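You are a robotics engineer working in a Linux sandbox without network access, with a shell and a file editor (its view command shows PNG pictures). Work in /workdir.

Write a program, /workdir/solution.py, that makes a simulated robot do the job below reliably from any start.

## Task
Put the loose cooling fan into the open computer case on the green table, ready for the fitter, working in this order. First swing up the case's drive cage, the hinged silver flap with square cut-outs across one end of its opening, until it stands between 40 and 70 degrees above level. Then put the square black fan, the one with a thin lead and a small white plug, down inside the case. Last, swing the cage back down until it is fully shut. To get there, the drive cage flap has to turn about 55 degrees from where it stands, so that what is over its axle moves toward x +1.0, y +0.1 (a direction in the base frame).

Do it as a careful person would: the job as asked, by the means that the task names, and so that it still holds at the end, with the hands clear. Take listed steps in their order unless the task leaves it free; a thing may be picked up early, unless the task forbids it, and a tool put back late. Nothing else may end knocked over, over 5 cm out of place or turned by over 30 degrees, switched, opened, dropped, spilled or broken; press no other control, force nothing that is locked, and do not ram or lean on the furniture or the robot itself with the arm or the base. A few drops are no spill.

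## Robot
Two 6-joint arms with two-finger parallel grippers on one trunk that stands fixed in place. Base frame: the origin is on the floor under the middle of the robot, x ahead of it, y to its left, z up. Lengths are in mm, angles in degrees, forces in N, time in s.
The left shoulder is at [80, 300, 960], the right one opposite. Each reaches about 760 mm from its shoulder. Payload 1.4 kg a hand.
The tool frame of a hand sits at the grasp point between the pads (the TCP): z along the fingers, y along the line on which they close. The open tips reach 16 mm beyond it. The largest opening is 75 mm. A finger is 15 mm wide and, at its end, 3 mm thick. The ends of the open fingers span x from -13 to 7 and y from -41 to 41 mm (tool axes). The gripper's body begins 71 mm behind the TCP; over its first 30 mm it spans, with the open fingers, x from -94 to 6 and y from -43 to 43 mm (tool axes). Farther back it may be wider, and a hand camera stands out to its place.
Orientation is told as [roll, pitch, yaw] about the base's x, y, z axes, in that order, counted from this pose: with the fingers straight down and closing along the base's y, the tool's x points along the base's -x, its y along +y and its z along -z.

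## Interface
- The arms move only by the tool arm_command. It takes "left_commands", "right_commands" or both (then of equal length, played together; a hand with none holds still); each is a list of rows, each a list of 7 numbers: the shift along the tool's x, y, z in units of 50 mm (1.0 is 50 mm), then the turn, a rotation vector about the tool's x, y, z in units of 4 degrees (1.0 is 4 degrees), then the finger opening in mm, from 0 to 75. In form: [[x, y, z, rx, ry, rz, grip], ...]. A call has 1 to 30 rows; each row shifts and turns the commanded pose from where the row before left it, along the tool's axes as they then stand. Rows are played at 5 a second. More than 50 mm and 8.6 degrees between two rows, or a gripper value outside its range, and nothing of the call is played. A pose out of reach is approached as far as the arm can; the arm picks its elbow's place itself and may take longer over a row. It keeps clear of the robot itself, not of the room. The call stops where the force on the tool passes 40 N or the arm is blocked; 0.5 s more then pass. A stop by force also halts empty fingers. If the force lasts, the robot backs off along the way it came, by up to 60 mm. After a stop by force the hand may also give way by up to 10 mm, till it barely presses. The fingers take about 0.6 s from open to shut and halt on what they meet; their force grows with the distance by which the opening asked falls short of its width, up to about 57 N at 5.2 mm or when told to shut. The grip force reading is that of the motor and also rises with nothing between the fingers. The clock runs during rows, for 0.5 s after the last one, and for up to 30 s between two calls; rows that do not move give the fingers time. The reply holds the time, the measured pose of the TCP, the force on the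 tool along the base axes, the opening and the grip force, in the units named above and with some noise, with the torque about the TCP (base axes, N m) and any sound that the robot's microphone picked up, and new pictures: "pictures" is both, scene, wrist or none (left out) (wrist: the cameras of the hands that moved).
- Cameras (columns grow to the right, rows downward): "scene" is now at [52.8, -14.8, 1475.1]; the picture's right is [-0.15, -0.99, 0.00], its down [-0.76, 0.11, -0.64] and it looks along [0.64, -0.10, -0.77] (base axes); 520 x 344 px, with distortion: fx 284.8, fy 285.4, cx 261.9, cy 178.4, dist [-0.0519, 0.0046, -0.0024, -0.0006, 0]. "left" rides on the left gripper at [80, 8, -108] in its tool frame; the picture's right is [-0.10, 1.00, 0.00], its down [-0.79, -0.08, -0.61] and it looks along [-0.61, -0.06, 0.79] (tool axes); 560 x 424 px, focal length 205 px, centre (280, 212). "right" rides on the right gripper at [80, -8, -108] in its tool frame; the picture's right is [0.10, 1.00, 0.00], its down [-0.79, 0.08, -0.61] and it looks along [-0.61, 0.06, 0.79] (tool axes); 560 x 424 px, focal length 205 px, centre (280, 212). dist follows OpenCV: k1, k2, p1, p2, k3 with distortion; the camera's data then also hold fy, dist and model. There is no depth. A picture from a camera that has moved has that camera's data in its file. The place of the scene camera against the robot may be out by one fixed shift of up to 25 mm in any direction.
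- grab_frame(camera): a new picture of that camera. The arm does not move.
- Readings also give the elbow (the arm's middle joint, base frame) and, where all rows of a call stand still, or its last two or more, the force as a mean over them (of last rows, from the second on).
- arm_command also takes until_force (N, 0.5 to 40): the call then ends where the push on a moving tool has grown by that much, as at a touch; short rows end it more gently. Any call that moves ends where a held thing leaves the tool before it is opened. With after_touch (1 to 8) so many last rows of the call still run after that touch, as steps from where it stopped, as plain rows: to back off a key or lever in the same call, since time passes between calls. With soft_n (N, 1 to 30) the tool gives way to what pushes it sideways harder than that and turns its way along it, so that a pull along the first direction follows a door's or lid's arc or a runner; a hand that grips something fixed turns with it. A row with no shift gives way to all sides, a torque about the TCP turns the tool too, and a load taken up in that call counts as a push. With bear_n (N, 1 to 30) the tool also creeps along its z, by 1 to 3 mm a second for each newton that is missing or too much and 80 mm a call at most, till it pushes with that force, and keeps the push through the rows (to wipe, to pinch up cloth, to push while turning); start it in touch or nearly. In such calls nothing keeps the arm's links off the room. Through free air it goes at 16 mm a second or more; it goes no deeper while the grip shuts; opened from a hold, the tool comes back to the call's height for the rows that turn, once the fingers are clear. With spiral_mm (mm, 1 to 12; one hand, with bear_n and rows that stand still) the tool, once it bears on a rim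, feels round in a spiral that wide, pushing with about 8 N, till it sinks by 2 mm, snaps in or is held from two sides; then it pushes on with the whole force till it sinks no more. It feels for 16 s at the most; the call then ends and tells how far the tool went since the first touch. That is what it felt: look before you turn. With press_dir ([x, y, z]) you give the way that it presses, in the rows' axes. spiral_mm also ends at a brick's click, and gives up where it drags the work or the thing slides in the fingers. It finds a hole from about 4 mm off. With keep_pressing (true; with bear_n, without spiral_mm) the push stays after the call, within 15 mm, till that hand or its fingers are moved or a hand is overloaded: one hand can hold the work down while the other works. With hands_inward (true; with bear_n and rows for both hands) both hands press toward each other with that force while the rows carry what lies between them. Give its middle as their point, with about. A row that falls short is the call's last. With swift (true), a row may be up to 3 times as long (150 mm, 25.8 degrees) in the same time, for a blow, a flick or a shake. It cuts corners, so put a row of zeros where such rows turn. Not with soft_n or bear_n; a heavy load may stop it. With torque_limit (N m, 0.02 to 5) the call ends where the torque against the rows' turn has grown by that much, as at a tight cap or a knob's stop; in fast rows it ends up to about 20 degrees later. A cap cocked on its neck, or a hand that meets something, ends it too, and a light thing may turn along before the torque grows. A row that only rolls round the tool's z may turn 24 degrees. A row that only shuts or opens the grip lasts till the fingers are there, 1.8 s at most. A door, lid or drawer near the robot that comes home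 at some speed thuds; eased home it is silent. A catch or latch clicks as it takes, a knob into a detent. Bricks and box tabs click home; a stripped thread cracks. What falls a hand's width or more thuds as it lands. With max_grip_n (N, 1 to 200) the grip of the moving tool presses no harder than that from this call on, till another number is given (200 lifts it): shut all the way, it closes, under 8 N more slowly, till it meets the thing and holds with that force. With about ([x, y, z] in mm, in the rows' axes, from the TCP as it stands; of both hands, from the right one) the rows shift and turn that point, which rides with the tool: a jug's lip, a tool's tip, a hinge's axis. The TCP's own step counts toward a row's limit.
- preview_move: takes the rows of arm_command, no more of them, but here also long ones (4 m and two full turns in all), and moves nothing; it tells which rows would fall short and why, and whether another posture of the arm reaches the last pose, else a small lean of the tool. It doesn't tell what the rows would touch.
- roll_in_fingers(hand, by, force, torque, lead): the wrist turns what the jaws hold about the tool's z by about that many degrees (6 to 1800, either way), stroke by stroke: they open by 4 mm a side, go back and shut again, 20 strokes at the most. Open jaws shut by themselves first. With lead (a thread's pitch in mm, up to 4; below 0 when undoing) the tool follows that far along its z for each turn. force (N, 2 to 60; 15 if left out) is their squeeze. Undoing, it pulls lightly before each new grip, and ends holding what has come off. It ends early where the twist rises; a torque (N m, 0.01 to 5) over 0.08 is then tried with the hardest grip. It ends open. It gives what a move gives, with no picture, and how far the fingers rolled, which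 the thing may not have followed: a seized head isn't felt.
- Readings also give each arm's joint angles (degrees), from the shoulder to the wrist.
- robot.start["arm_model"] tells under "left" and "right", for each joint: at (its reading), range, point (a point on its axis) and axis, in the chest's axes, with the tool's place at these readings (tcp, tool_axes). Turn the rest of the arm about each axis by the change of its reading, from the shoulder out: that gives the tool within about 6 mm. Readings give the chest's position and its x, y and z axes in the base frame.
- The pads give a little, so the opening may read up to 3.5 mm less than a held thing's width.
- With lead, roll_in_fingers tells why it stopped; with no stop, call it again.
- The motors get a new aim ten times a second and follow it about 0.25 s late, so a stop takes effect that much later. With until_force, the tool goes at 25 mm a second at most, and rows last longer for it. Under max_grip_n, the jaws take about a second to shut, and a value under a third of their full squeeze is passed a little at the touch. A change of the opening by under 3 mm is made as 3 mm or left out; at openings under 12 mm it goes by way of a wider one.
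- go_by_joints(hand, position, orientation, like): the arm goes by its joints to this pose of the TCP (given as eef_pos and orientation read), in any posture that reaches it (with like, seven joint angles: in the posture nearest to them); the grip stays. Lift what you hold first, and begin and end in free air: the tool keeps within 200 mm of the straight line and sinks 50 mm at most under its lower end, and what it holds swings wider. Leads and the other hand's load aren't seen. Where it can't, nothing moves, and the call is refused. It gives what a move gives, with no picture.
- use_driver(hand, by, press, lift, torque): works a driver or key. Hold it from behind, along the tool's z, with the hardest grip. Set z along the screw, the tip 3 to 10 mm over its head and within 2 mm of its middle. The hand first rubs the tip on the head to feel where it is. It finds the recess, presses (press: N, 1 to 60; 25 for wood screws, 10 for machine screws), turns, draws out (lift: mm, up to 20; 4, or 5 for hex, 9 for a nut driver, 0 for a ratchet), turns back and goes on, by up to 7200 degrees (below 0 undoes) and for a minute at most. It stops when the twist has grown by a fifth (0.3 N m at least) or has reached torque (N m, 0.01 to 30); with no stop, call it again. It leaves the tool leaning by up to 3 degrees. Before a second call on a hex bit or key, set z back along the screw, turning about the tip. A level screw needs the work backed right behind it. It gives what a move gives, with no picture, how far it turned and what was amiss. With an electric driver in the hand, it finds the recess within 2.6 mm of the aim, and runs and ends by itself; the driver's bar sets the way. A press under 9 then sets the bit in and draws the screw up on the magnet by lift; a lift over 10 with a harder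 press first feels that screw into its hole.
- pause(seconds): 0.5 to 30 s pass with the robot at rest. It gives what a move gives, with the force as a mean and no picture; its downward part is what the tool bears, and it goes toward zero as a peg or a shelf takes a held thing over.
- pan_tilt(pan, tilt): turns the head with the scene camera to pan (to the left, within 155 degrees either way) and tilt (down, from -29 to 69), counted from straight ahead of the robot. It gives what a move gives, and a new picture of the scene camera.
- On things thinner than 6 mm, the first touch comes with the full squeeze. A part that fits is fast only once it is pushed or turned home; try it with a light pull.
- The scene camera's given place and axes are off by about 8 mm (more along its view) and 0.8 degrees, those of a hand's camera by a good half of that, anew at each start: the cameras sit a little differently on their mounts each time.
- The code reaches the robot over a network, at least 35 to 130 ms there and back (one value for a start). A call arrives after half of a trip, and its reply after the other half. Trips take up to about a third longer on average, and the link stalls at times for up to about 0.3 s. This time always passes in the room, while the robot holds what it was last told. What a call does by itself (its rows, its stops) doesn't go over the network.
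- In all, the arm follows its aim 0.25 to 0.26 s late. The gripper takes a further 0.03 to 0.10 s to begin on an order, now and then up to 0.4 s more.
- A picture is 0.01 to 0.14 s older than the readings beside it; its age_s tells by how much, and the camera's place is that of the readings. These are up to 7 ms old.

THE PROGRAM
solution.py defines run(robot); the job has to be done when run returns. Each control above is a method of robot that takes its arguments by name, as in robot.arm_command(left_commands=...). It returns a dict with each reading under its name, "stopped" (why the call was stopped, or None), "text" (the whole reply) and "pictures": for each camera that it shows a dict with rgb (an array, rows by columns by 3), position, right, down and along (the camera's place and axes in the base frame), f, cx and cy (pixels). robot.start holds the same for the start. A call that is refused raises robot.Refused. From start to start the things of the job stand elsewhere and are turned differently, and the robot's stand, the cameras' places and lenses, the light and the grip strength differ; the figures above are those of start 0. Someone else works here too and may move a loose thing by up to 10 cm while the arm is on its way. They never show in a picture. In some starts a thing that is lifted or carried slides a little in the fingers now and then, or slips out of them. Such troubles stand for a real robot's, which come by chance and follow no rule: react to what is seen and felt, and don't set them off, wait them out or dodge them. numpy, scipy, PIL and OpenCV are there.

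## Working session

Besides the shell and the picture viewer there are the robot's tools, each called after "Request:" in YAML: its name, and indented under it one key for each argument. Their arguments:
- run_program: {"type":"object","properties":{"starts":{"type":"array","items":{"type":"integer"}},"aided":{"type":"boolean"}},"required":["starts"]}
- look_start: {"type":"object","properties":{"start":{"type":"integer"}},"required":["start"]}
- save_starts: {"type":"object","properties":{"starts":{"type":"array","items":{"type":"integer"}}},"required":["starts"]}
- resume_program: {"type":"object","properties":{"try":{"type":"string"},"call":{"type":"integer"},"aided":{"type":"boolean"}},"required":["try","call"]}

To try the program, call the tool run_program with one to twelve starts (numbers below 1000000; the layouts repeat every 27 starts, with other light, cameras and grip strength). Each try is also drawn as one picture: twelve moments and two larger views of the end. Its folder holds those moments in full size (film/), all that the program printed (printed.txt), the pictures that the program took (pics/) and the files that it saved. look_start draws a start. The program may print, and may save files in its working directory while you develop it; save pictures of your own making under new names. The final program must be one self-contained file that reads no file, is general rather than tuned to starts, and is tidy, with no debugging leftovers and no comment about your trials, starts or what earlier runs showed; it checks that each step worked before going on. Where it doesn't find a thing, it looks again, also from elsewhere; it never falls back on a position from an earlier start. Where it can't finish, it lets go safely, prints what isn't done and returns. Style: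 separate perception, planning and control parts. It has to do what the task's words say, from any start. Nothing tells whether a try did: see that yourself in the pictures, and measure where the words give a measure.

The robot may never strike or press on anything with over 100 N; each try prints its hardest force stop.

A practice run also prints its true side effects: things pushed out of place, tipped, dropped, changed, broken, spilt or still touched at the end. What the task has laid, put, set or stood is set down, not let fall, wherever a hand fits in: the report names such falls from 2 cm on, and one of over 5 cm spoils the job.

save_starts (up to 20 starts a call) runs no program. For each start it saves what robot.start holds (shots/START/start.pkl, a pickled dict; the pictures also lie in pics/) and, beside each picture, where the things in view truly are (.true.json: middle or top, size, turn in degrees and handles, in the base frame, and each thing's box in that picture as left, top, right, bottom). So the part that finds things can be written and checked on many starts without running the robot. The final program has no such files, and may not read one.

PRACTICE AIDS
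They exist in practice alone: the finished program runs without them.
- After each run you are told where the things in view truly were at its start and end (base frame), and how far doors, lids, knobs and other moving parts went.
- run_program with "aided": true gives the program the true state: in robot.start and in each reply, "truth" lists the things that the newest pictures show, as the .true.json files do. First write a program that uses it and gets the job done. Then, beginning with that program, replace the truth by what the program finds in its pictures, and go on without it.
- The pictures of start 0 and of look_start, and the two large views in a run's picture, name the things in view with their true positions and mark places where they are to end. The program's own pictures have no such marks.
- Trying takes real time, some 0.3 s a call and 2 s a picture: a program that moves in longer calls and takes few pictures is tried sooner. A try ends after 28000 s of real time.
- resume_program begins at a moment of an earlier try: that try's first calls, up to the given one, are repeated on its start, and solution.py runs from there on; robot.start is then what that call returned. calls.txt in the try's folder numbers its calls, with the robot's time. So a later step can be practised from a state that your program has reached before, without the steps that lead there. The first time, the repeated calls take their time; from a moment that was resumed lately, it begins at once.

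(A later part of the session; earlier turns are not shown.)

```bash
cd /workdir; sed -n 520,1060p solution.py
```

```text
    def dark_spots(self, centre, reach):
        """Places within reach of the centre where something dark of the fan's size lies, the likeliest first."""
        radius = self.CELL * np.hypot(*np.mgrid[-20:21, -20:21])
        disc, ring = radius < 38, (radius > 62) & (radius < 80)

        def share(mask, area):
            return cv2.filter2D(mask.astype(np.float32), -1, (area / area.sum()).astype(np.float32))

        scores = share(self.dark, disc) / np.maximum(share(self.shown, disc), 0.75)
        scores *= share(self.table, ring) / np.maximum(share(self.shown, ring), 0.5)
        scores *= np.linalg.norm(self.grid - centre[:2], axis=-1) < reach
        spots = []
        while len(spots) < 3 and scores.max() > 0.35:
            best = self.grid[np.unravel_index(scores.argmax(), scores.shape)]
            spots.append(on_table(best))
            scores[np.linalg.norm(self.grid - best, axis=-1) < 70] = 0
        return spots

    def room_around(self, fan):
        """A function that tells for places (x, y) how far the table is bare around them.

        The fan and its lead don't count, and its white plug needs less room than other things.
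        """
        bare = self.table | (np.linalg.norm(self.grid - fan[:2, 3], axis=-1) < 70)
        room = self.CELL * ndimage.distance_transform_edt(ndimage.binary_closing(bare, iterations=3))
        room = np.minimum(room, self.CELL * ndimage.distance_transform_edt(~self.white) + 25)
        return lambda places: ndimage.map_coordinates(room, (places - self.grid[0, 0]).T / self.CELL, order=1)


def fit_fan(view, near, shift, turn):
    """Fits the fan's edges near a pose, which may be off by about this shift and these turns."""
    wire = Wire.from_lines(fan_lines(carry(inverse(near), view.pose[:3, 3])), 3)
    return search(view, wire, Prior(near, near, shift, turn))


def confirm_fan(view, spot):
    """The fan's pose, lying or standing, if the view shows it close by, at the spot or elsewhere; else None."""
    postures = [(np.eye(4), (-30, 0, 30), (2.5, 2.5, 15)), (STANDING, (-60, -35, 0, 35, 60), (4, 15, 3))]
    eye = view.pose[:3, 3]
    reach = min(280, 1.5 * (eye[2] - TABLE_HEIGHT))
    for posture, yaws, turn in postures:
        table = TableMap(view, TABLE_HEIGHT + carry(posture, FAN_MIDDLE)[2])
        for near in table.dark_spots(eye, reach) + [spot]:
            x, y, _ = eye - near[:3, 3]
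            guesses = [near @ turn_z(np.degrees(np.arctan2(-x, y)) + yaw) @ posture for yaw in yaws]
            fit = max((fit_fan(view, guess, 12, turn) for guess in guesses), key=lambda fit: fit.merit)
            close = np.linalg.norm((eye - fit.pose[:3, 3])[:2]) < reach
            if close and fit.share > 0.58 and fit.shown > 100 and table.is_black(fit.pose):
                return fit.pose
    return None


def shows_label(view, fan):
    """Whether the lying fan has its white label up."""
    hub, corners = (view.sample(view.tone, view.project(carry(fan, lattice((-r, r), (-r, r), [25])))) for r in (7, 30))
    return np.median(hub) - np.median(corners) > 0.5


def lead_chances(view, fan, label_up):
    """For each wall of the lying fan, told by the turn that brings it to -y, how likely the lead leaves it."""
    x, _, z = carry(TURNED_OVER if label_up else np.eye(4), LEAD_ROOT)
    strip = lattice(x + np.arange(-9, 9.1, 1), np.arange(-43, -52, -1), [z]).reshape(19, 9, 3)
    view.cover(carry(fan, box_corners(FAN_BOX)), 1)
    chances = {}
    for wall in range(0, 360, 90):
        pixels = view.project(carry(fan @ turn_z(wall), strip))
        tone = view.sample(view.tone, pixels)[:, view.shows(pixels).all(axis=0)][:, :2]
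        dips = (np.minimum(tone[:-8], tone[8:]) - tone[4:-4]).max(axis=0)
        chances[wall] = float(dips.mean() > 0.15) if len(dips) else None
    hidden = 0.1 if 1 in chances.values() else 0.5
    return {wall: hidden if chance is None else chance for wall, chance in chances.items()}


def floor_picture(view, case):
    """The log colours of the case's floor, 2 mm to a cell as if seen from above; NaN where it doesn't show."""
    points = lattice(range(-160, 140, 2), range(-170, 70, 2), [35]).reshape(150, 120, 3)
    pixels = view.project(carry(case, points))
    colours = cv2.GaussianBlur(view.sample(view.rgb.astype(np.float32), pixels), (0, 0), 1.2)
    return np.where(view.shows(pixels)[..., None], np.log(colours + 0.25 * colours.mean()), np.nan)


def fan_has_come(before, after):
    """Whether a solid patch of nearly the fan's size differs between two pictures of the case's floor."""
    change = after - before
    changed = np.linalg.norm(change - np.nanmedian(change, axis=(0, 1)), axis=2) > 0.3
    return ndimage.uniform_filter(changed.astype(float), 30, mode="constant").max() > 0.6


def fit_fingers(view, opening):
    """Fits the fingers' outline in a view whose pose is given in the tool frame."""
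    wire = Wire.from_lines(finger_lines(opening), 2)
    return search(view, wire, Prior(np.eye(4), view.pose, (4, 4, 6), 0.4), blurs=(4, 2.5, 1.5), kept=8)


# ----------------------------------------------------------------------------------------------
# Planning
# ----------------------------------------------------------------------------------------------

def tool_poses(positions, headings, tilts, roll):
    """Tool poses whose fingers lean from straight down by the tilt toward the heading."""
    leaning = frames((0, 0, 0), np.outer(tilts, (0, -1, 0))) @ FINGERS_DOWN @ turn_z(roll)
    return frames(positions, np.outer(headings, (0, 0, 1))) @ leaning


def tool_pose(position, heading, tilt, roll):
    return tool_poses(position, [heading], [tilt], roll)[0]


class Kinematics:
    """An arm as heading, three link pitches in its plane, and the tool's side lean and roll.

    The trim is the turn from the tool's pose by the joints' readings to its pose as found by sight.
    """

    def __init__(self, start, side):
        model = start["arm_model"][side]
        chest = frame(start["chest position"])
        chest[:3, :3] = np.array(start["chest axes"]).T
        points, axes = carry(chest, model["point"]), np.array(model["axis"]) @ chest[:3, :3].T
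        tool = chest @ frame(model["tcp"])
        tool[:3, :3] = chest[:3, :3] @ np.array(model["tool_axes"]).T
        wrist = points[5] + axes[5] * ((points[6] - points[5]) @ axes[5])
        self.trim = np.eye(4)
        self.wrist_in_tool = carry(inverse(tool), wrist)
        self.root = np.array([*points[0][:2], points[1][2]])
        self.lengths = np.linalg.norm(np.diff([self.root, *points[[1, 3, 4]], wrist], axis=0), axis=1)
        used = [0, 1, 3, 4, 5, 6]
        limits = np.array(model["range"])[used] - np.array(model["at"])[used, None]
        limits[0] = np.sort(limits[0] * np.sign(axes[0][2]))
        self.limits = limits + self.joints(tool[None])[0][:, None]
        self.limits[2, 0], self.limits[4] = 15, (-82, 82)

    def joints(self, poses):
        """Joint angles for tool poses; a pose beyond the stretched arm gives an elbow angle below zero."""
        poses = poses @ inverse(self.trim)
        wrist = poses[:, :3, :3] @ self.wrist_in_tool + poses[:, :3, 3] - self.root
        heading = np.arctan2(wrist[:, 1], wrist[:, 0])
        ahead = np.stack([np.cos(heading), np.sin(heading), 0 * heading], axis=1)
        left = np.cross((0, 0, 1), ahead)
        fingers = poses[:, :3, 2]
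        pitch = np.pi - np.arctan2((fingers * ahead).sum(axis=1), -fingers[:, 2])
        lean = np.arcsin(np.clip((fingers * left).sum(axis=1), -1, 1))
        below = ahead * np.cos(pitch)[:, None] - np.outer(np.sin(pitch), (0, 0, 1))
        roll = np.arctan2(-(below * poses[:, :3, 1]).sum(axis=1), (below * poses[:, :3, 0]).sum(axis=1))
        offset, upper, fore, hand = self.lengths
        out = np.hypot(wrist[:, 0], wrist[:, 1]) - offset - hand * np.sin(pitch)
        up = wrist[:, 2] - hand * np.cos(pitch)
        cosine = (out ** 2 + up ** 2 - upper ** 2 - fore ** 2) / (2 * upper * fore)
        bend = np.arccos(np.clip(cosine, -1, 1))
        shoulder = np.arctan2(out, up) - np.arctan2(fore * np.sin(bend), upper + fore * np.cos(bend))
        elbow = bend - np.sqrt(2 * np.maximum(cosine - 1, 0))
        return np.degrees(np.stack([heading, shoulder, elbow, pitch - shoulder - bend, lean, roll], axis=1))

    def links(self, joints):
        """Elbow, end of the forearm and wrist for rows of joint angles."""
        angles = np.radians(joints)
        pitches = np.hstack([np.full((len(joints), 1), np.pi / 2), np.cumsum(angles[:, 1:4], axis=1)])
        out = np.cumsum(self.lengths * np.sin(pitches), axis=1)
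        up = np.cumsum(self.lengths * np.cos(pitches), axis=1)
        points = np.stack([out * np.cos(angles[:, :1]), out * np.sin(angles[:, :1]), up], axis=-1)
        return self.root + points[:, 1:]

    def pose(self, joints):
        wrist = self.links(joints[None])[0, -1]
        turned = turn_z(joints[0]) @ turn_y(joints[1:4].sum()) @ turn_x(-joints[4]) @ turn_z(joints[5])
        return frame(wrist) @ turned @ frame(-self.wrist_in_tool) @ self.trim

    def slacks(self, poses):
        """For each tool pose, the degrees that each joint has left to its nearer limit."""
        joints = self.joints(poses)
        return np.minimum(joints - self.limits[:, 0], self.limits[:, 1] - joints)

    def sweep(self, start, goal, arch=0):
        """Tool poses from one pose to another with the joints moving evenly and the shoulder arching up."""
        first, last = self.joints(np.array([start, goal]))
        shares = np.linspace(0, 1, int((np.abs(last - first).max() + 2 * arch) / 6) + 2)[1:-1]
        lift = np.array([0, arch, 0, 0, 0, 0])
        return [self.pose(first + (last - first) * s - lift * np.sin(np.pi * s)) for s in shares] + [goal]

    def balls(self, poses, held):
        """Balls that fill forearm and wrist, and those given in the tool frame, at each tool pose."""
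        elbow, bend, wrist = np.moveaxis(self.links(self.joints(poses)), 1, 0)
        left = unit(np.cross((0, 0, 1), wrist - self.root))
        ahead = np.cross(unit(wrist - bend), left)
        arm = [elbow + share * (bend - elbow) for share in (0.4, 0.6, 0.8, 1)] + [wrist + 70 * ahead]
        hand = held[:, :3] @ np.swapaxes(poses[:, :3, :3], 1, 2) + poses[:, None, :3, 3]
        return np.concatenate([hand, np.stack(arm, axis=1)], axis=1), np.append(held[:, 3], [42] * len(arm))


def clearances(balls, solids):
    """For each solid, a pose and a box, and each set of balls, the least distance between them."""
    centres, radii = balls
    points = centres.reshape(-1, 3).T.astype(np.float32)
    least = []
    for pose, box in solids:
        low, high = np.array(box[0::2]), np.array(box[1::2])
        back = inverse(pose @ frame((low + high) / 2)).astype(np.float32)
        beyond = np.abs(back[:3, :3] @ points + back[:3, 3:]) - np.float32((high - low) / 2)[:, None]
        distance = np.sqrt((np.maximum(beyond, 0) ** 2).sum(axis=0)) + np.minimum(beyond.max(axis=0), 0)
        least.append((distance.reshape(centres.shape[:2]) - radii).min(axis=1))
    return np.array(least)


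UNFIT = 1000
OPEN_ANGLE = 55
CARRY_HEIGHT = RIM_HEIGHT + LEAD_HANG


def case_solids(case, angle=None):
    """The case with its parts and, if an angle is given, its flap lifted by that much."""
    flap = [] if angle is None else [(case @ flap_pose(angle), box) for box in FLAP_BOXES]
    return [(case, box) for box in CASE_WALLS + CASE_PARTS] + flap


def table_solid(pose):
    """The table under a thing that stands on it."""
    return upright(pose), (-900, 900, -900, 900, -60, 0)


def strain(arm, poses, held, solids, room=25, ease=10):
    """A cost for poses with less room to a solid or less ease at a joint limit; UNFIT or more where they can't be."""
    slacks = arm.slacks(poses)
    costs = np.maximum(ease - slacks, 0).max(axis=1) ** 2 / 10 + np.where(slacks.min(axis=1) < 1, 3 * UNFIT, 0)
    free = slacks.min(axis=1) > -10
    distances = clearances(arm.balls(poses[free], held), solids)
    costs[free] += (20 * np.maximum(1 - distances / room, 0) ** 2).sum(axis=0) + UNFIT * (distances.min(axis=0) < 4)
    return costs


def optimise(cost_of, low, high, count=6000):
    """The values within the bounds that cost least, and their cost; cost_of takes rows of values."""
    chance = np.random.default_rng(0)
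    low, high = np.array(low, float), np.array(high, float)
    values = chance.uniform(low, high, (count, len(low)))
    for spread in (0.1, 0.06, 0.03, 0.015):
        best = values[np.argsort(cost_of(values))[:20]]
        varied = chance.normal(np.repeat(best, count // 80, axis=0), spread * (high - low))
        values = np.vstack([best, np.clip(varied, low, high)])
    costs = cost_of(values)
    return values[costs.argmin()], costs.min()


def way_across(arm, start, goal, held, solids):
    """A way through free air, arched as much as the solids call for."""
    ways = {arch: arm.sweep(start, goal, arch) for arch in (0, 6, 12, 20, 30)}
    return ways[min(ways, key=lambda arch: strain(arm, np.array(ways[arch]), held, solids, 50).mean() + arch / 10)]


def plan_peek(arm, spot, solids):
    """A tool pose from which the hand's camera sees a spot on the table well, and its cost."""
    bearing = np.degrees(np.arctan2(*(spot[:3, 3] - arm.root)[1::-1]))
    liked, leeway = np.array([30, 0, 120, 0, 15]), np.array([15, 25, 25, 15, 20])

    def poses_at(values):
        turned = tool_poses(spot[:3, 3], bearing + values[:, 3], values[:, 4], 0)
        return turned @ frames(-values[:, :3], (0, 0, 0))

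    def cost_of(values):
        habit = (((values - liked) / leeway) ** 2).sum(axis=1)
        return habit + strain(arm, poses_at(values), hand_balls(75), solids, room=60)

    values, cost = optimise(cost_of, (0, -60, 100, -40, 0), (70, 60, 220, 40, 70), count=2000)
    return poses_at(values[None])[0], cost


@dataclass
class Stroke:
    """A way to work the flap: the tool's touch point stays at a contact point (x, z) of the flap's section.

    Its style is the place along the edge, within span, the tool's heading, and its tilt when shut and when open.
    """
    opening: float
    touch: tuple
    contact: tuple
    span: tuple

    def poses(self, case, styles, angle):
        along, heading, low, high = np.atleast_2d(styles).T
        points = np.column_stack(np.broadcast_arrays(self.contact[0], along, self.contact[1]))
        tilt = low + (high - low) * np.clip(angle / OPEN_ANGLE, 0, 1)
        return case @ tool_poses(carry(flap_pose(angle), points), heading, tilt, 90) @ frame(-np.array(self.touch))

    def angle_at(self, case, tool):
        """The flap's angle at which its contact point would lie by the tool's touch point."""
        x, _, z = carry(inverse(case @ HINGE) @ tool, self.touch)
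        return np.degrees(np.arctan2(z, -x) - np.arctan2(self.contact[1] - HINGE[2, 3], HINGE[0, 3] - self.contact[0]))

    def plan(self, arm, case, angles):
        """The style that suits the arm best at these angles."""
        balls, solids = hand_balls(self.opening), case_solids(case)

        def cost_of(styles):
            habit = (((styles - (np.mean(self.span), 0, 60, 68)) / (np.ptp(self.span) / 2, 10, 6, 8)) ** 2).sum(axis=1)
            return habit + sum(strain(arm, self.poses(case, styles, angle), balls, solids) for angle in angles)

        return optimise(cost_of, (self.span[0], -30, 48, 50), (self.span[1], 30, 72, 90), count=2000)[0]


# The lower of the open fingers goes in between the tray's walls; shut fingers lie over the edge.
LIFTING = Stroke(opening=64, touch=(0, -32, 16), contact=(42, 153), span=(24, 38))
LOWERING = Stroke(opening=0, touch=(0, -7, -9), contact=(22, 158), span=(-90, 55))


# The fan is wider than the hand opens. A shallow pinch on its wall stands it on edge; then its faces can be clasped.
# The clasp is light, since a hard one can wedge a fingertip between the fan's struts.
PINCH_FORCE, CLASP_FORCE = 200, 20
CLASP_OPENING, RELEASE_OPENING = 45, 62
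HOVER = 20


@dataclass
class Pinch:
    """A pinch on the top of the lying fan's wall at -y.

    The open fingers come down around the y of middle till their tips are at the height, and are told to go on by press.
    """
    opening: float
    middle: float
    height: float
    press: float

    def pose(self, flip, lean):
        """The tool's pose in the fan's frame, leaning along the wall."""
        pose = FINGERS_DOWN @ turn_z(flip) @ turn_y(-lean)
        tips = carry(pose, FINGERTIP)
        lowest = tips[tips[:, 2].argmin()]
        touch = tips.mean(axis=0) + min(1, lean / 20) * (lowest - tips.mean(axis=0))
        return shifted(pose, (-touch[0], self.middle, self.height - lowest[2]))


# The inner finger bears on the rotor. On the label's side it has only a narrow gap, and would jam in it if pressed.
ROTOR_PINCH = Pinch(opening=20, middle=-39, height=23, press=6)
LABEL_PINCH = Pinch(opening=12, middle=-40.5, height=19.5, press=-1)


def clasp(along, lean):
    """The tool's pose in the standing fan's frame for holding it by its faces at a place along its upper edge."""
    return inverse(STANDING) @ tool_pose((along, 0, 71), 0, lean, 0)


def way_to_clasp(goal):
    """The tool's poses from well over a standing fan down to the clasp."""
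    return [shifted(goal @ frame((0, 0, -back)), (0, 0, up)) for back, up in ((45, 30), (45, 10), (22, 0), (0, 0))]


def loaded_balls(grasp):
    """The balls of the hand and of the fan that it holds."""
    fan = np.column_stack([carry(inverse(grasp), FAN_BALLS[:, :3]), FAN_BALLS[:, 3]])
    return np.vstack([hand_balls(CLASP_OPENING), fan])


def plan_placement(arm, case, angle, grasp, yaw, count=12000):
    """The tool's pose that stands the fan beside the cooler at about this yaw, upright and low, and its cost."""
    held, solids = loaded_balls(grasp), case_solids(case, angle)

    def fans_at(values):
        places, turns = values[:, :3] + (0, 0, BOARD_HEIGHT), values[:, 3:]
        fans = frames((0, 0, 0), turns * (0, 0, 1)) @ frames((0, 0, 0), turns * (1, 1, 0)) @ STANDING
        places[:, 2] -= ((box_corners(FAN_BOX) - FAN_MIDDLE) @ fans[:, 2, :3].T).min(axis=0)
        fans[:, :3, 3] = places - fans[:, :3, :3] @ FAN_MIDDLE
        return case @ fans

    def cost_of(values):
        amiss = 2.5 * values[:, 2] + ((values[:, 3:5] / (1.5, 4)) ** 2).sum(axis=1)
        return strain(arm, fans_at(values) @ grasp, held, solids) + amiss

    values, cost = optimise(cost_of, (-130, -130, 0, -8, -25, yaw - 25), (-55, -95, 18, 8, 25, yaw + 25), count)
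    return fans_at(values[None])[0] @ grasp, cost


@dataclass
class Hold:
    """A clasp with which the fan can be stood into the case, the fan's yaw in there, and the cost."""
    grasp: np.ndarray
    yaw: float
    cost: float


def plan_holds(arm, case, angle):
    """All holds that will do, the best first."""
    holds = []
    for along, lean, yaw in itertools.product((-25, 0, 25), range(20, 57, 6), (0, 90)):
        _, cost = plan_placement(arm, case, angle, clasp(along, lean), yaw, 4000)
        if cost < UNFIT:
            holds.append(Hold(clasp(along, lean), yaw, cost + abs(along) / 3 + yaw / 20))
    return sorted(holds, key=lambda hold: hold.cost)


def choose_hold(arm, fan, holds, solids):
    """Of the holds, the one that suits the standing fan best; None if none will do."""
    ways = [np.array(way_to_clasp(fan @ hold.grasp)) for hold in holds]
    costs = [hold.cost + strain(arm, way, hand_balls(75), solids).max() for way, hold in zip(ways, holds)]
    return holds[np.argmin(costs)] if min(costs) < UNFIT else None


def rolling(fan, goals, roll):
    """Step by step, the lying fan's poses as it hovers to each goal (x, y, yaw) and rolls up by the angle."""
    start = np.array([*fan[:2, 3], yaw_of(fan)])
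    moves = goals - start
    moves[:, 2] = (moves[:, 2] + 180) % 360 - 180
    steps = [(start + moves * (s * (2 - s), s * (2 - s), s), on_edge(s * roll)) for s in np.linspace(0, 1, 6)]
    return np.array([table_poses(places, fan[2, 3] + HOVER) @ rolled for places, rolled in steps])


def table_poses(places, height):
    """Level poses at this height for rows of x, y and yaw."""
    return frames(places * (1, 1, 0) + (0, 0, height), places * (0, 0, 1))


def way_off_pinch(fans):
    """For the pinched fan's poses, the shifts that take the fingers out of its face and up."""
    faces = np.reshape(fans, (-1, 4, 4))[:, :3, 2] * (1, 1, 0)
    return np.array([frames(out * faces + (0, 0, up), (0, 0, 0)) for out, up in ((12, 3), (28, 8), (35, 40))])


def plan_standing(arm, fan, pinch, leads, grasp, solids, room, tries):
    """The wall to pinch, the tool's pose for it, and the fan's poses as it is stood up; None if there is no way.

    On the wall that its lead leaves the fan won't stand. Where it lies too badly, the plan only moves and turns it so
    that it can be stood up next time. The more tries came before, the more readily another plan is chosen.
    """
    def cost_at(poses):
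        return strain(arm, poses, hand_balls(CLASP_OPENING), solids, room=35, ease=np.array([10, 10, 30, 24, 18, 10]))

    bearing = np.degrees(np.arctan2(*(fan[:3, 3] - arm.root)[1::-1]))
    offsets = lattice(range(-140, 101, 20), range(-100, 41, 20), range(-36, 37, 12))
    goals = offsets + (*fan[:2, 3], bearing)
    afterward = way_to_clasp(shifted(STANDING @ grasp, (15, 0, 5)))[::3] + [turn_z(180) @ pinch.pose(180, 35)]
    habit = ((offsets / (50, 50, 15)) ** 2).sum(axis=1) + np.maximum(80 - room(goals[:, :2]), 0) ** 2 / 10
    habit += sum(strain(arm, table_poses(goals, fan[2, 3]) @ pose, hand_balls(75), solids) for pose in afterward)
    least, plan, chance = UNFIT, None, np.random.default_rng(tries)
    for wall, flip, lean in itertools.product(range(0, 360, 90), (0, 180), range(5, 56, 10)):
        turned, tool = fan @ turn_z(wall), pinch.pose(flip, lean)
        taking = cost_at(frames([(0, 0, 0), (0, 0, 50), (12, 0, 30)], (0, 0, 0)) @ turned @ tool).max()
        for roll, spin in ((90, 0), (0, 0), (0, 90), (0, -90)):
            foot = (wall + 180 if roll else wall - flip - spin) % 360
            costs = habit + taking + (lean / 10) ** 2 + (60 + 20 * tries) * (roll == 0) + chance.uniform(0, 10 * tries)
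            costs += 400 * leads[foot] ** 2 / (1 + tries / 4)
            good = costs < least
            if good.any():
                steps = rolling(turned, goals[good] + (0, 0, flip + spin), roll)
                last = steps[-1] @ tool
                poses = [*steps[1:] @ tool, shifted(last, (0, 0, -HOVER)), way_off_pinch(steps[-1])[-1] @ last]
                costs = costs[good] + np.max([cost_at(pose) for pose in poses], axis=0)
                if costs.min() < least:
                    least, plan = costs.min(), (wall, tool, steps[:, costs.argmin()])
    return plan


def plan_side_look(arm, fan, grasp, solids):
    """The tool's pose beside the grasp from which the camera sees a face of the standing fan.

    Also gives the fan's pose with that face as its top, and its pose with x pointing away from the arm.
    """
    faces = np.array([fan, fan @ TURNED_OVER])
    fan = faces[np.argmax(faces[:, :2, 0] @ (fan[:3, 3] - arm.root)[:2])]
    poses = np.array([shifted(fan @ grasp @ frame((0, 0, -45)), 85 * face[:3, 2]) for face in faces])
    best = np.argmin(strain(arm, poses, hand_balls(75), solids) + (0, 200))
    return poses[best], faces[best], fan


def way_up(arm, start, grasp, solids, rise, wish):
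    """A clear way on which the fan rises from the tool's start pose, and its cost.

    On each level the fan may step aside and the hand may tip outward; wish gives a cost for the fan's places.
    """
    steps, tips = np.arange(-90, 91, 15), np.arange(0, 76, 5)
    shape = len(steps), len(steps), len(tips)
    grid = lattice(steps, steps, tips)
    middle = carry(start @ inverse(grasp), FAN_MIDDLE)
    outward = unit(np.cross(middle - arm.root, (0, 0, 1)))
    level_poses = frames(middle + grid * (1, 1, 0), np.outer(grid[:, 2], outward)) @ shifted(start, -middle)
    levels = np.linspace(0, rise, round(rise / 20) + 1)
    totals = [np.where(grid.any(axis=1), np.inf, 0).reshape(shape)]
    sidestep = -0.3 * np.abs(np.mgrid[-1:2, -1:2, -1:2]).sum(axis=0)
    for level in levels[1:]:
        total = ndimage.grey_erosion(totals[-1], structure=sidestep, mode="constant", cval=np.inf).ravel()
        open_cells = total < total.min() + UNFIT
        poses = frame((0, 0, level)) @ level_poses[open_cells]
        total[open_cells] += strain(arm, poses, loaded_balls(grasp), solids, room=30)
        total[~open_cells] = np.inf
        total += wish(middle + grid * (1, 1, 0) + (0, 0, level))
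        totals.append(total.reshape(shape))
    cells = [np.array(np.unravel_index(totals[-1].argmin(), shape))]
    for total in totals[-2::-1]:
        near = np.clip(cells[-1] + lattice(*[(0, -1, 1)] * 3).astype(int), 0, np.array(shape) - 1)
        cells.append(near[np.argmin(total[tuple(near.T)] + 0.3 * np.abs(near - cells[-1]).sum(axis=1))])
    poses = level_poses[np.ravel_multi_index(np.transpose(cells[::-1]), shape)]
    return [shifted(pose, (0, 0, level)) for pose, level in zip(poses, levels)], totals[-1].min()


def fan_middle(case, tool, grasp):
    """The middle of the held fan in the case's frame."""
    return carry(inverse(case) @ tool @ inverse(grasp), FAN_MIDDLE)


def in_case(case, tool, margin=30):
    """Whether the tool is within the case or close to it."""
    place = carry(inverse(case), tool[:3, 3])
    return np.all(place + margin > CASE_BOX[0::2]) and np.all(place - margin < CASE_BOX[1::2])


def way_off_table(arm, case, angle, tool, grasp):
    """The tool's way up beside the case, away from the table's edge and from the flap, and its cost."""

    def wish(places):
        x, _, z = carry(inverse(case), places).T
        return (z > 100) * (x + 70) ** 2 / 800

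    solids = case_solids(case, angle) + [table_solid(tool @ inverse(grasp))]
    return way_up(arm, tool, grasp, solids, CARRY_HEIGHT - fan_middle(case, tool, grasp)[2], wish)


def way_in(arm, case, angle, hold, height):
    """The tool's way from where the fan is at this height over the table down to the board, and its cost.

    The fan keeps well within the rim till the plug has sunk below it, then moves beside the cooler.
    """
    placement, _ = plan_placement(arm, case, angle, hold.grasp, hold.yaw)

    def wish(places):
        x, y, z = carry(inverse(case), places).T
        lane = np.interp(z, (RIM_HEIGHT + 100, RIM_HEIGHT + 160), (-95, -65))
        return (z > RIM_HEIGHT + 50) * (np.maximum(np.abs(x + 55) - 20, 0) ** 2 + (y - lane) ** 2) / 200

    rise = height - fan_middle(case, placement, hold.grasp)[2]
    way, cost = way_up(arm, placement, hold.grasp, case_solids(case, angle), rise, wish)
    return way[::-1], cost


def halved(way):
    """The way with a pose added halfway between any two."""
    return [blend(first, second, share) for first, second in zip(way, way[1:]) for share in (0.5, 1)]


# ----------------------------------------------------------------------------------------------
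# Control
# ----------------------------------------------------------------------------------------------

class Hand:
    """Moves one hand by absolute poses and keeps its latest readings.
```

```bash
cd /workdir; sed -n 1060,1557p solution.py
```

```text
    """Moves one hand by absolute poses and keeps its latest readings.

    pose is where the tool is, aim where it is told to be, and grasp its pose in the frame of a fan that it holds.
    """

    def __init__(self, robot, side):
        self.robot, self.side = robot, side
        self.arm = Kinematics(robot.start, side)
        self.read(robot.start)
        self.aim, self.grip, self.grasp = self.pose, 75.0, None
        self.stated_mount = inverse(self.pose) @ View.stated_pose(robot.start["pictures"][side])
        self.mount, self.mount_share = self.stated_mount, 0.55

    def read(self, reply):
        self.reply = reply
        roll, pitch, yaw = reply[self.side + "_orientation"]
        turned = turn_z(yaw) @ turn_y(pitch) @ turn_x(roll) @ FINGERS_DOWN
        self.pose = frame(reply[self.side + "_eef_pos"]) @ turned @ self.arm.trim
        self.opening = reply[self.side + "_gripper_width"]

    def set_trim(self, trim):
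        change = inverse(self.arm.trim) @ trim
        self.arm.trim, self.pose, self.aim = trim, self.pose @ change, self.aim @ change

    def align(self, seen, known):
        """Trims the readings so that a thing seen is turned as it is known to be; gives its pose then."""
        thing = inverse(self.pose) @ seen
        self.set_trim(self.arm.trim @ frame(turn=rotation_vector(inverse(self.pose) @ known @ inverse(thing))))
        return self.pose @ thing

    def play(self, rows, **options):
        """Plays rows in as many calls as needed; false if the robot stopped them or fell short."""
        for first in range(0, len(rows), 30):
            commands = {self.side + "_commands": [[float(x) for x in row] for row in rows[first:first + 30]]}
            self.read(self.robot.arm_command(**commands, **options))
            if self.reply["stopped"] or "out of reach" in self.reply["text"]:
                self.aim = self.pose
                if not self.reply["stopped"]:
                    self.anchor()
                return False
        return True

    def anchor(self):
        """Makes the measured pose the commanded one, which isn't known after a row that fell short."""
        names = "eef_pos", "orientation", "joint angles"
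        position, orientation, joints = (list(self.reply[f"{self.side}_{name}"]) for name in names)
        with contextlib.suppress(self.robot.Refused):
            self.read(self.robot.go_by_joints(hand=self.side, position=position, orientation=orientation, like=joints))

    def move(self, way, stride=35, grip=None, **options):
        """Leads the commanded pose through the poses of the way, stride mm a row at the most."""
        self.grip = self.grip if grip is None else grip
        rows = []
        for goal in way:
            start = self.aim
            distance, angle = gap(start, goal)
            count = int(max(distance / stride, angle / min(8, 0.4 * stride))) + 1
            for i in range(count):
                pose = blend(start, goal, (i + 1) / count)
                step = self.arm.trim @ inverse(self.aim) @ pose @ inverse(self.arm.trim)
                rows.append([*step[:3, 3] / 50, *rotation_vector(step) / 4, self.grip])
                self.aim = pose
        return self.play(rows, **options)

    def wait(self, rows=1, grip=None, **options):
        self.grip = self.grip if grip is None else grip
        return self.play([[0] * 6 + [self.grip]] * rows, **options)

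    def follow(self, way, stride, leash=45, gains=(1, 1, 1, 1, 1, 1)):
        """Goes from pose to pose, making up for the tool's trailing; false if something holds it back.

        The gains tell how much of the trailing is made up for, along and about the tool's axes.
        """
        for goal in way:
            lag = inverse(self.pose) @ self.aim
            lead = frame(lag[:3, 3] * gains[:3], rotation_vector(lag) * gains[3:])
            if not self.move([goal @ lead], stride) or gap(self.pose, self.aim)[0] > leash:
                return False
        return True

    def settle(self, goal, within=1.5, stride=15):
        """Corrects the command until the readings are at the goal; false if something holds it back."""
        for _ in range(4):
            if max(gap(self.pose, goal)) > within and not self.follow([goal], stride):
                return False
        return True

    def travel(self, goal, solids, grip=None):
        """Takes the empty hand through free air to the goal; false if it was stopped."""
        return self.move(way_across(self.arm, self.aim, goal, hand_balls(75), solids), grip=grip)

    def relax(self):
        """Stops pressing."""
        self.move([self.pose], 15)

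    def shut(self, force):
        self.wait(7, grip=0, max_grip_n=force)

    def release(self, opening):
        self.relax()
        self.wait(5, grip=opening)

    def draw_back(self, back, up):
        """Stops pressing, then goes back along the fingers and upward."""
        self.move([self.pose, shifted(self.pose @ frame((0, 0, -back)), (0, 0, up))], 15)

    def look(self):
        """A view from the hand's camera with the hand and a held fan masked."""
        self.wait(pictures="wrist")
        view = View(self.reply["pictures"][self.side], self.pose @ self.mount)
        for hull in hand_hulls(self.opening):
            view.cover(carry(self.pose, hull))
        if self.grasp is not None:
            view.cover(carry(self.pose @ inverse(self.grasp), box_corners(FAN_BOX)), 8)
        return view

    def calibrate(self):
        """Finds how the camera sits on the hand from the fingers' outline, unless that is known well."""
        if self.mount_share < 0.85:
            self.wait(pictures="wrist")
            fit = fit_fingers(View(self.reply["pictures"][self.side], self.stated_mount), self.opening)
            if fit.share > self.mount_share:
                self.mount, self.mount_share = inverse(fit.pose) @ self.stated_mount, fit.share


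class Unfinished(Exception):
    """A step of the job can't be done."""


PARKED = {"left": tool_pose((280, 470, 1050), 30, 20, 0), "right": tool_pose((350, -450, 1000), -25, 10, 0)}
SURVEY_POSES = [tool_pose((-110, -10, 270), -10, 45, 90), tool_pose((-120, 10, 300), -15, 50, 90)]
WAY_IN_SPOT = frame((-70, -110, RIM_HEIGHT))
HEAD_POSES = [(0, 50), (-20, 47), (20, 47)]
ACROSS_EDGE = (0, 1, 1, 1, 0, 0)


class Job:
    """The steps of the job: the left hand works the flap, the right one moves the fan."""

    def __init__(self, robot):
        self.robot = robot
        self.left, self.right = Hand(robot, "left"), Hand(robot, "right")
        self.case, self.angle, self.floor, self.table = None, 0, None, None
        self.hold, self.bearings, self.trail, self.last_spots, self.tries = None, None, [], [], 0

    @property
    def solids(self):
        case = [] if self.case is None else case_solids(self.case, self.angle)
        return case + [table_solid(on_table((0, 0)))]

    def park(self, hand):
        hand.set_trim(np.eye(4))
        hand.travel(PARKED[hand.side], self.solids, grip=75)

    def clear_view(self):
        """Raises both hands straight up, out of whatever they are in, and takes them aside."""
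        for hand in (self.left, self.right):
            hand.move([shifted(hand.pose, (0, 0, 115))], 20)
            hand.calibrate()
            self.park(hand)
            hand.calibrate()

    # Finding things

    def overviews(self):
        """Views of the scene camera that show the case, with its pose in them, from one head pose after another."""
        for pan, tilt in HEAD_POSES:
            reply = self.robot.pan_tilt(pan=pan, tilt=tilt)
            view = View(reply["pictures"]["scene"])
            fit = spot_case(view, self.angle)
            if fit.share > GOOD_FIT:
                yield view, upright(fit.pose)

    def find_case(self):
        for _, self.case in self.overviews():
            return
        raise Unfinished("the computer case is not to be seen")

    def sight_case(self, hand, angle, shift, least=GOOD_FIT):
        """Corrects the case's place and the hand's trim by a look; gives the view, or None if it tells nothing."""
        view = hand.look()
        fit = fit_case(view, self.case, angle, shift)
        if fit.share < least or fit.shown < 100:
            return None
        self.case = hand.align(fit.pose, self.case)
        view.pose = hand.pose @ hand.mount
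        return view

    def survey(self):
        """Takes the case's place, the flap's angle and a picture of the case's floor with the left hand's camera."""
        for pose in SURVEY_POSES * 2:
            self.left.set_trim(np.eye(4))
            self.left.travel(self.case @ pose, self.solids, grip=0)
            view = self.sight_case(self.left, None, 18)
            if view:
                angle, share = measure_flap(view, self.case)
                if share > 0.55:
                    self.angle, self.floor = angle, floor_picture(view, self.case)
                    return
            self.park(self.left)
            self.find_case()
        raise Unfinished("the drive cage can't be made out")

    def take_bearings(self):
        """Notes the case's place and the right hand's trim as that hand, still empty, finds them over the case."""
        hand = self.right
        pose, cost = plan_peek(hand.arm, self.case @ WAY_IN_SPOT, self.solids)
        if cost < UNFIT and hand.travel(pose, self.solids) and self.sight_case(hand, self.angle, 18, FAIR_FIT):
            self.bearings = self.case, hand.arm.trim
        self.park(hand)

    def find_fan(self):
        """The fan's pose on the table, spotted from above, and a close view of it; None twice if it isn't there."""
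        hand = self.right
        for overview, case in self.overviews():
            overview.pose = self.case @ inverse(case) @ overview.pose
            overview.cover(carry(self.case, box_corners(CASE_BOX)), 1)
            self.table = TableMap(overview, self.case[2, 3] + FAN_MIDDLE[2])
            spots = self.last_spots + self.table.dark_spots(hand.arm.root, 720)
            for spot, aside in itertools.product(spots, (0, -90)):
                pose, cost = plan_peek(hand.arm, shifted(spot, (0, aside, 0)), self.solids)
                if cost < UNFIT and hand.travel(pose, self.solids):
                    view = hand.look()
                    view.cover(carry(self.case, box_corners(CASE_BOX)), 1)
                    fan = confirm_fan(view, spot)
                    if fan is not None:
                        return fan, view
            self.park(hand)
        return None, None

    # Working the flap

    def drive(self, stroke, style, goal, leash, stride):
        """Leads the left hand along the flap's arc, a few degrees at a time, to the goal or till it is held."""
        hand, holds = self.left, 0
        sense = np.sign(goal - stroke.angle_at(self.case, hand.pose))
        for _ in range(45):
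            angle = stroke.angle_at(self.case, hand.pose)
            if sense * (goal - angle) < 2 or holds > 2:
                return
            ahead = stroke.poses(self.case, style, angle + np.clip(goal - angle, -5, 5))
            if not hand.follow(ahead, stride, leash, ACROSS_EDGE):
                holds += 1 if hand.reply["stopped"] else 3

    def lift_flap(self):
        """Slips a finger under the flap's edge and swings it up."""
        hand, entry = self.left, self.angle - 17
        style = LIFTING.plan(hand.arm, self.case, (entry, self.angle, 30, OPEN_ANGLE + 5))

        def before_edge(distance):
            return LIFTING.poses(self.case, style, entry)[0] @ frame((0, 0, -distance))

        hand.travel(before_edge(60), self.solids, grip=LIFTING.opening)
        if not self.sight_case(hand, self.angle, 6):
            return
        if hand.follow([before_edge(d) for d in (45, 45, 32, 22, 12, 0)], 8, 35, ACROSS_EDGE):
            self.drive(LIFTING, style, OPEN_ANGLE, leash=75, stride=6)
            self.angle = max(self.angle, LIFTING.angle_at(self.case, hand.pose))
        hand.draw_back(60, 0)

    def lower_flap(self, goal):
        """Draws the flap down to about the goal; to shut it, it is eased home and pressed."""
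        hand = self.left
        style = LOWERING.plan(hand.arm, self.case, np.linspace(goal, self.angle + 8, 4))
        over = shifted(LOWERING.poses(self.case, style, self.angle)[0], (0, 0, 30))
        hand.travel(over @ frame((0, 0, -65)), self.solids, grip=LOWERING.opening)
        if hand.follow([over @ frame((0, 0, -d)) for d in (55, 25, 0)], 12, 45, ACROSS_EDGE):
            if self.angle > 15:
                self.drive(LOWERING, style, max(goal + 6, 15), leash=75, stride=6)
            if goal == 0:
                self.drive(LOWERING, style, -20, leash=32, stride=0.5)
        hand.draw_back(25, 40)

    def set_flap(self, goal, tolerance):
        """Turns the flap until it is seen to stand at the goal."""
        self.survey()
        for _ in range(5):
            if abs(self.angle - goal) > tolerance:
                if self.angle < goal:
                    self.lift_flap()
                else:
                    self.lower_flap(goal)
                self.survey()
        self.park(self.left)
        if abs(self.angle - goal) > tolerance:
            raise Unfinished(f"the drive cage stands at {self.angle:.0f} degrees instead of {goal}")

    # Moving the fan

    def sight_fan(self, fan, shift, turn):
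        """The fan's pose by a look near where it is expected; None if it isn't there."""
        fit = fit_fan(self.right.look(), fan, shift, turn)
        return fit.pose if fit.share > FAIR_FIT and fit.shown > 60 else None

    def pinch_fan(self, fan, tool, pinch):
        """Closes in on the lying fan by sight and pinches its wall; false if it has gone or isn't held."""
        hand = self.right
        hand.travel(shifted(fan @ tool, (0, 0, 50)), self.solids, grip=40)
        for height, shift in ((40, 8), (20, 4)):
            hand.settle(shifted(fan @ tool, (0, 0, height)))
            fan = self.sight_fan(fan, shift, 2.5)
            if fan is None:
                return False
        hand.wait(3, grip=pinch.opening)
        hand.follow([shifted(fan @ tool, (0, 0, height)) for height in (15, 11, 8, 5)], 10)
        hand.follow([shifted(fan @ tool, (0, 0, -pinch.press))] * 2, 3)
        hand.shut(PINCH_FORCE)
        return hand.opening > 0.5

    def stand_fan_up(self, fan, view, grasp):
        """Rolls the lying fan up on edge just over the table and lets it go; its pose if it stands, else None."""
        hand, label_up = self.right, shows_label(view, fan)
        pinch, leads = LABEL_PINCH if label_up else ROTOR_PINCH, lead_chances(view, fan, label_up)
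        room = self.table.room_around(fan)
        plan = plan_standing(hand.arm, upright(fan), pinch, leads, grasp, self.solids, room, self.tries)
        if plan is None:
            raise Unfinished("the fan lies where the hand can't take it")
        wall, tool, steps = plan
        rolled = False
        if self.pinch_fan(fan @ turn_z(wall), tool, pinch):
            tool = inverse(upright(fan) @ turn_z(wall)) @ hand.pose
            rolled = hand.move([shifted(step @ tool, (0, 0, 5)) for step in steps], 14) and hand.opening > 0.5
            self.sink_fan(steps[-1] @ tool if rolled else hand.pose)
        self.tries += 1
        hand.release(pinch.opening if hand.opening > 0.5 else 0)
        fan = hand.pose @ inverse(tool)
        hand.follow(way_off_pinch(fan)[:, 0] @ hand.pose, 12)
        return fan if rolled and is_standing(fan) else None

    def sink_fan(self, hover):
        """Lowers the pinched fan from the tool's hovering pose till it touches the table."""
        hand = self.right
        for depth in range(8, HOVER + 17, 5):
            goal = shifted(hover, (0, 0, -depth))
            if hand.opening < 0.5 or not hand.follow([goal], 6) or hand.pose[2, 3] - goal[2, 3] > 3.5:
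                return

    def holds_fan(self):
        return self.right.grasp is not None and self.right.opening > 15

    def take_fan(self, fan, holds):
        """Looks at the standing fan from the side and clasps it; false if it has gone or isn't held."""
        hand = self.right
        pose, face, fan = plan_side_look(hand.arm, fan, holds[0].grasp, self.solids)
        hand.travel(pose, self.solids + [(fan, FAN_BOX)], grip=75)
        seen = self.sight_fan(face, 12, 5)
        if seen is None:
            return False
        fan = seen @ inverse(face) @ fan
        self.hold = choose_hold(hand.arm, fan, holds, self.solids)
        if self.hold is None:
            raise Unfinished("the fan stands where the hand can't take it")
        grasp = self.hold.grasp
        hand.move([shifted(hand.aim, (0, 0, 30))], 15)
        if hand.follow(way_to_clasp(fan @ grasp), 15) and hand.settle(fan @ grasp, within=3):
            hand.wait(3, grip=CLASP_OPENING)
            hand.shut(CLASP_FORCE)
            hand.grasp, self.trail = grasp, [hand.pose]
        return self.holds_fan()

    def carry_fan(self, way, stride, leash=45):
        """Follows the way as long as the fan is held and nothing holds the hand back."""
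        for pose in way:
            free = self.right.follow([pose], stride, leash)
            if not (free and self.holds_fan()):
                return False
            self.trail.append(pose)
        return True

    def bring_fan(self):
        """Lifts the fan till its lead hangs clear of the rim and takes it over the case; false if it fails."""
        hand = self.right
        up, cost = way_off_table(hand.arm, self.case, self.angle, hand.pose, hand.grasp)
        if cost >= 3 * UNFIT:
            return False
        if not self.carry_fan(up[1:-1:2] + up[-1:], 10):
            return False
        if self.bearings:
            self.case, trim = self.bearings
            hand.set_trim(trim)
        down, cost = way_in(hand.arm, self.case, self.angle, self.hold, CARRY_HEIGHT)
        across = way_across(hand.arm, hand.pose, down[0], loaded_balls(hand.grasp), self.solids)
        return cost < 3 * UNFIT and self.carry_fan(across[2:-1:3] + across[-1:], 12) and hand.wait(10)

    def lower_fan(self):
        """Lowers the fan, by sight while it is over the rim, till it touches down; false if it doesn't get there."""
        hand, sighted, way = self.right, self.bearings is not None, []
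        for height in range(CARRY_HEIGHT, RIM_HEIGHT + 60, -60):
            if not self.carry_fan(way[1:4], 8):
                return False
            if self.sight_case(hand, self.angle, 12, FAIR_FIT if sighted else GOOD_FIT):
                sighted = True
            way, cost = way_in(hand.arm, self.case, self.angle, self.hold, height)
            if cost >= 3 * UNFIT:
                return False
        return sighted and self.touch_down(way)

    def touch_down(self, way):
        """Takes the fan down the way and on till it stands; if held up, tries again a little farther out or in."""
        hand = self.right
        planned = way[-1][2, 3]
        way, outward = way + [shifted(way[-1], (0, 0, -25))], unit(way[-1][:3, 2] * (1, 1, 0))
        for aside, first in ((0, 0), (10, -5), (-10, -5), (0, -5)):
            steps = [shifted(pose, aside * outward) for pose in way[first:]]
            self.carry_fan(steps[:1] + halved(steps), 5, leash=35)
            short = hand.pose[2, 3] - planned
            if short < 12 or not self.holds_fan():
                break
            hand.relax()
        return short < 30

    def leave_fan(self):
        """Opens the hand and lifts it off the fan; a fan that is then still felt in it is stripped off by pressing."""
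        hand, held = self.right, self.holds_fan()
        hand.release(RELEASE_OPENING)
        down = [shifted(hand.pose, (0, 0, up)) for up in (38, 22, 6, 0)]
        for press in (20, 25, 30, 35):
            hand.follow(down[1::-1], 8)
            if held:
                hand.settle(down[0], within=5)
                hand.shut(CLASP_FORCE)
            if not (held and self.holds_fan()):
                break
            hand.follow(down[1:], 8)
            hand.wait(5, grip=RELEASE_OPENING)
            hand.move([shifted(hand.aim, (0, 0, -press))], 5)
            hand.relax()
        hand.grasp = None
        hand.wait(3, grip=CLASP_OPENING)

    def let_go(self, arrived):
        """Sets a held fan down, back on the table unless it has arrived, and takes the hand away."""
        hand = self.right
        while self.trail and self.holds_fan() and not arrived:
            hand.follow([self.trail.pop()], 10)
        self.leave_fan()
        self.last_spots = [] if self.case is None or in_case(self.case, hand.pose, 0) else [on_table(hand.pose[:3, 3])]
        while self.trail and in_case(self.case, hand.pose):
            if self.trail[-1][2, 3] > hand.pose[2, 3]:
                hand.follow(self.trail[-1:], 10)
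            self.trail.pop()
        self.trail = []
        hand.draw_back(40, 30)
        self.park(hand)

    # The steps

    def open_cage(self):
        self.clear_view()
        self.find_case()
        self.set_flap(OPEN_ANGLE, tolerance=10)

    def put_fan_in(self):
        """Fetches the fan, again if it is lost, until it is seen in the case."""
        empty, holds = self.floor, plan_holds(self.right.arm, self.case, self.angle)
        if not holds:
            raise Unfinished("the hand can't reach into the case")
        self.take_bearings()
        for _ in range(12):
            fan, view = self.find_fan()
            if view:
                if not is_standing(fan):
                    fan = self.stand_fan_up(fan, view, holds[0].grasp)
                taken = fan is not None and self.take_fan(fan, holds)
                self.let_go(arrived=taken and self.bring_fan() and self.lower_fan())
                if not taken:
                    continue
            self.set_flap(OPEN_ANGLE, tolerance=12)
            if fan_has_come(empty, self.floor):
                return
            if not view:
                raise Unfinished("the fan is to be seen neither on the table nor in the case")
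        raise Unfinished("the fan did not get into the case")

    def shut_cage(self):
        self.set_flap(0, tolerance=1)

    def give_up(self):
        """Sets down what is held and takes both hands out of the way."""
        self.left.aim, self.right.aim = self.left.pose, self.right.pose
        self.let_go(arrived=False)
        self.left.draw_back(40, 30)
        self.park(self.left)


def run(robot):
    job = Job(robot)
    steps = [("swing the drive cage up", job.open_cage),
             ("put the fan into the case", job.put_fan_in),
             ("shut the drive cage", job.shut_cage)]
    for number, (_, step) in enumerate(steps):
        try:
            step()
        except (Unfinished, robot.Refused) as problem:
            print(f"Not done: {'; '.join(name for name, _ in steps[number:])}. Reason: {problem}.")
            job.give_up()
            return
```

```bash
cd /workdir; sed -n 60,96p runs/063_start164/calls.txt | cut -c1-100 | tr '\n' ';'; cat dev/e51.py; python3 dev/e51.py 063_start164 070_right 092_right 117_scene 119_right 122_right 146_scene 148_right 151_right; ls -la dev/a.png
```

```text
60 133.2 s arm_command;61 134.6 s arm_command;62 136.8 s arm_command;63 142.2 s arm_command;64 143.2 s arm_command;65 144.1 s arm_command;66 145.1 s arm_command;67 145.9 s arm_command;68 147.7 s arm_command;69 148.7 s arm_command;70 149.7 s arm_command;71 151.2 s arm_command;72 155.4 s arm_command;73 156.2 s arm_command;74 159.7 s arm_command;75 161.5 s arm_command;76 162.7 s arm_command;77 163.9 s arm_command;78 165.0 s arm_command;79 165.8 s arm_command;80 167.2 s arm_command;81 170.6 s arm_command;82 172.2 s arm_command;83 175.4 s arm_command;84 176.2 s arm_command;85 178.2 s arm_command;86 179.5 s arm_command;87 180.9 s arm_command;88 183.4 s arm_command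;89 185.2 s arm_command;90 189.5 s arm_command;91 195.7 s arm_command;92 196.5 s arm_command;93 205.2 s arm_command;94 206.3 s pan_tilt;95 214.0 s arm_command;96 214.8 s arm_command;import sys,cv2,numpy as np
run=sys.argv[1]; names=sys.argv[2:]
ims=[]
for n in names:
    im=cv2.imread(f'runs/{run}/pics/{n}.png'); im=cv2.resize(im,(400,300))
    im=np.clip(255*(im/255.)**0.7,0,255).astype(np.uint8)
    cv2.putText(im,n,(5,18),0,0.6,(0,255,255),2); ims.append(im)
while len(ims)%4: ims.append(ims[0]*0)
cv2.imwrite('dev/a.png',np.vstack([np.hstack(ims[i:i+4]) for i in range(0,len(ims),4)]))
-rw-r--r-- 1 agent agent 1456503 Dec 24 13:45 dev/a.png
```

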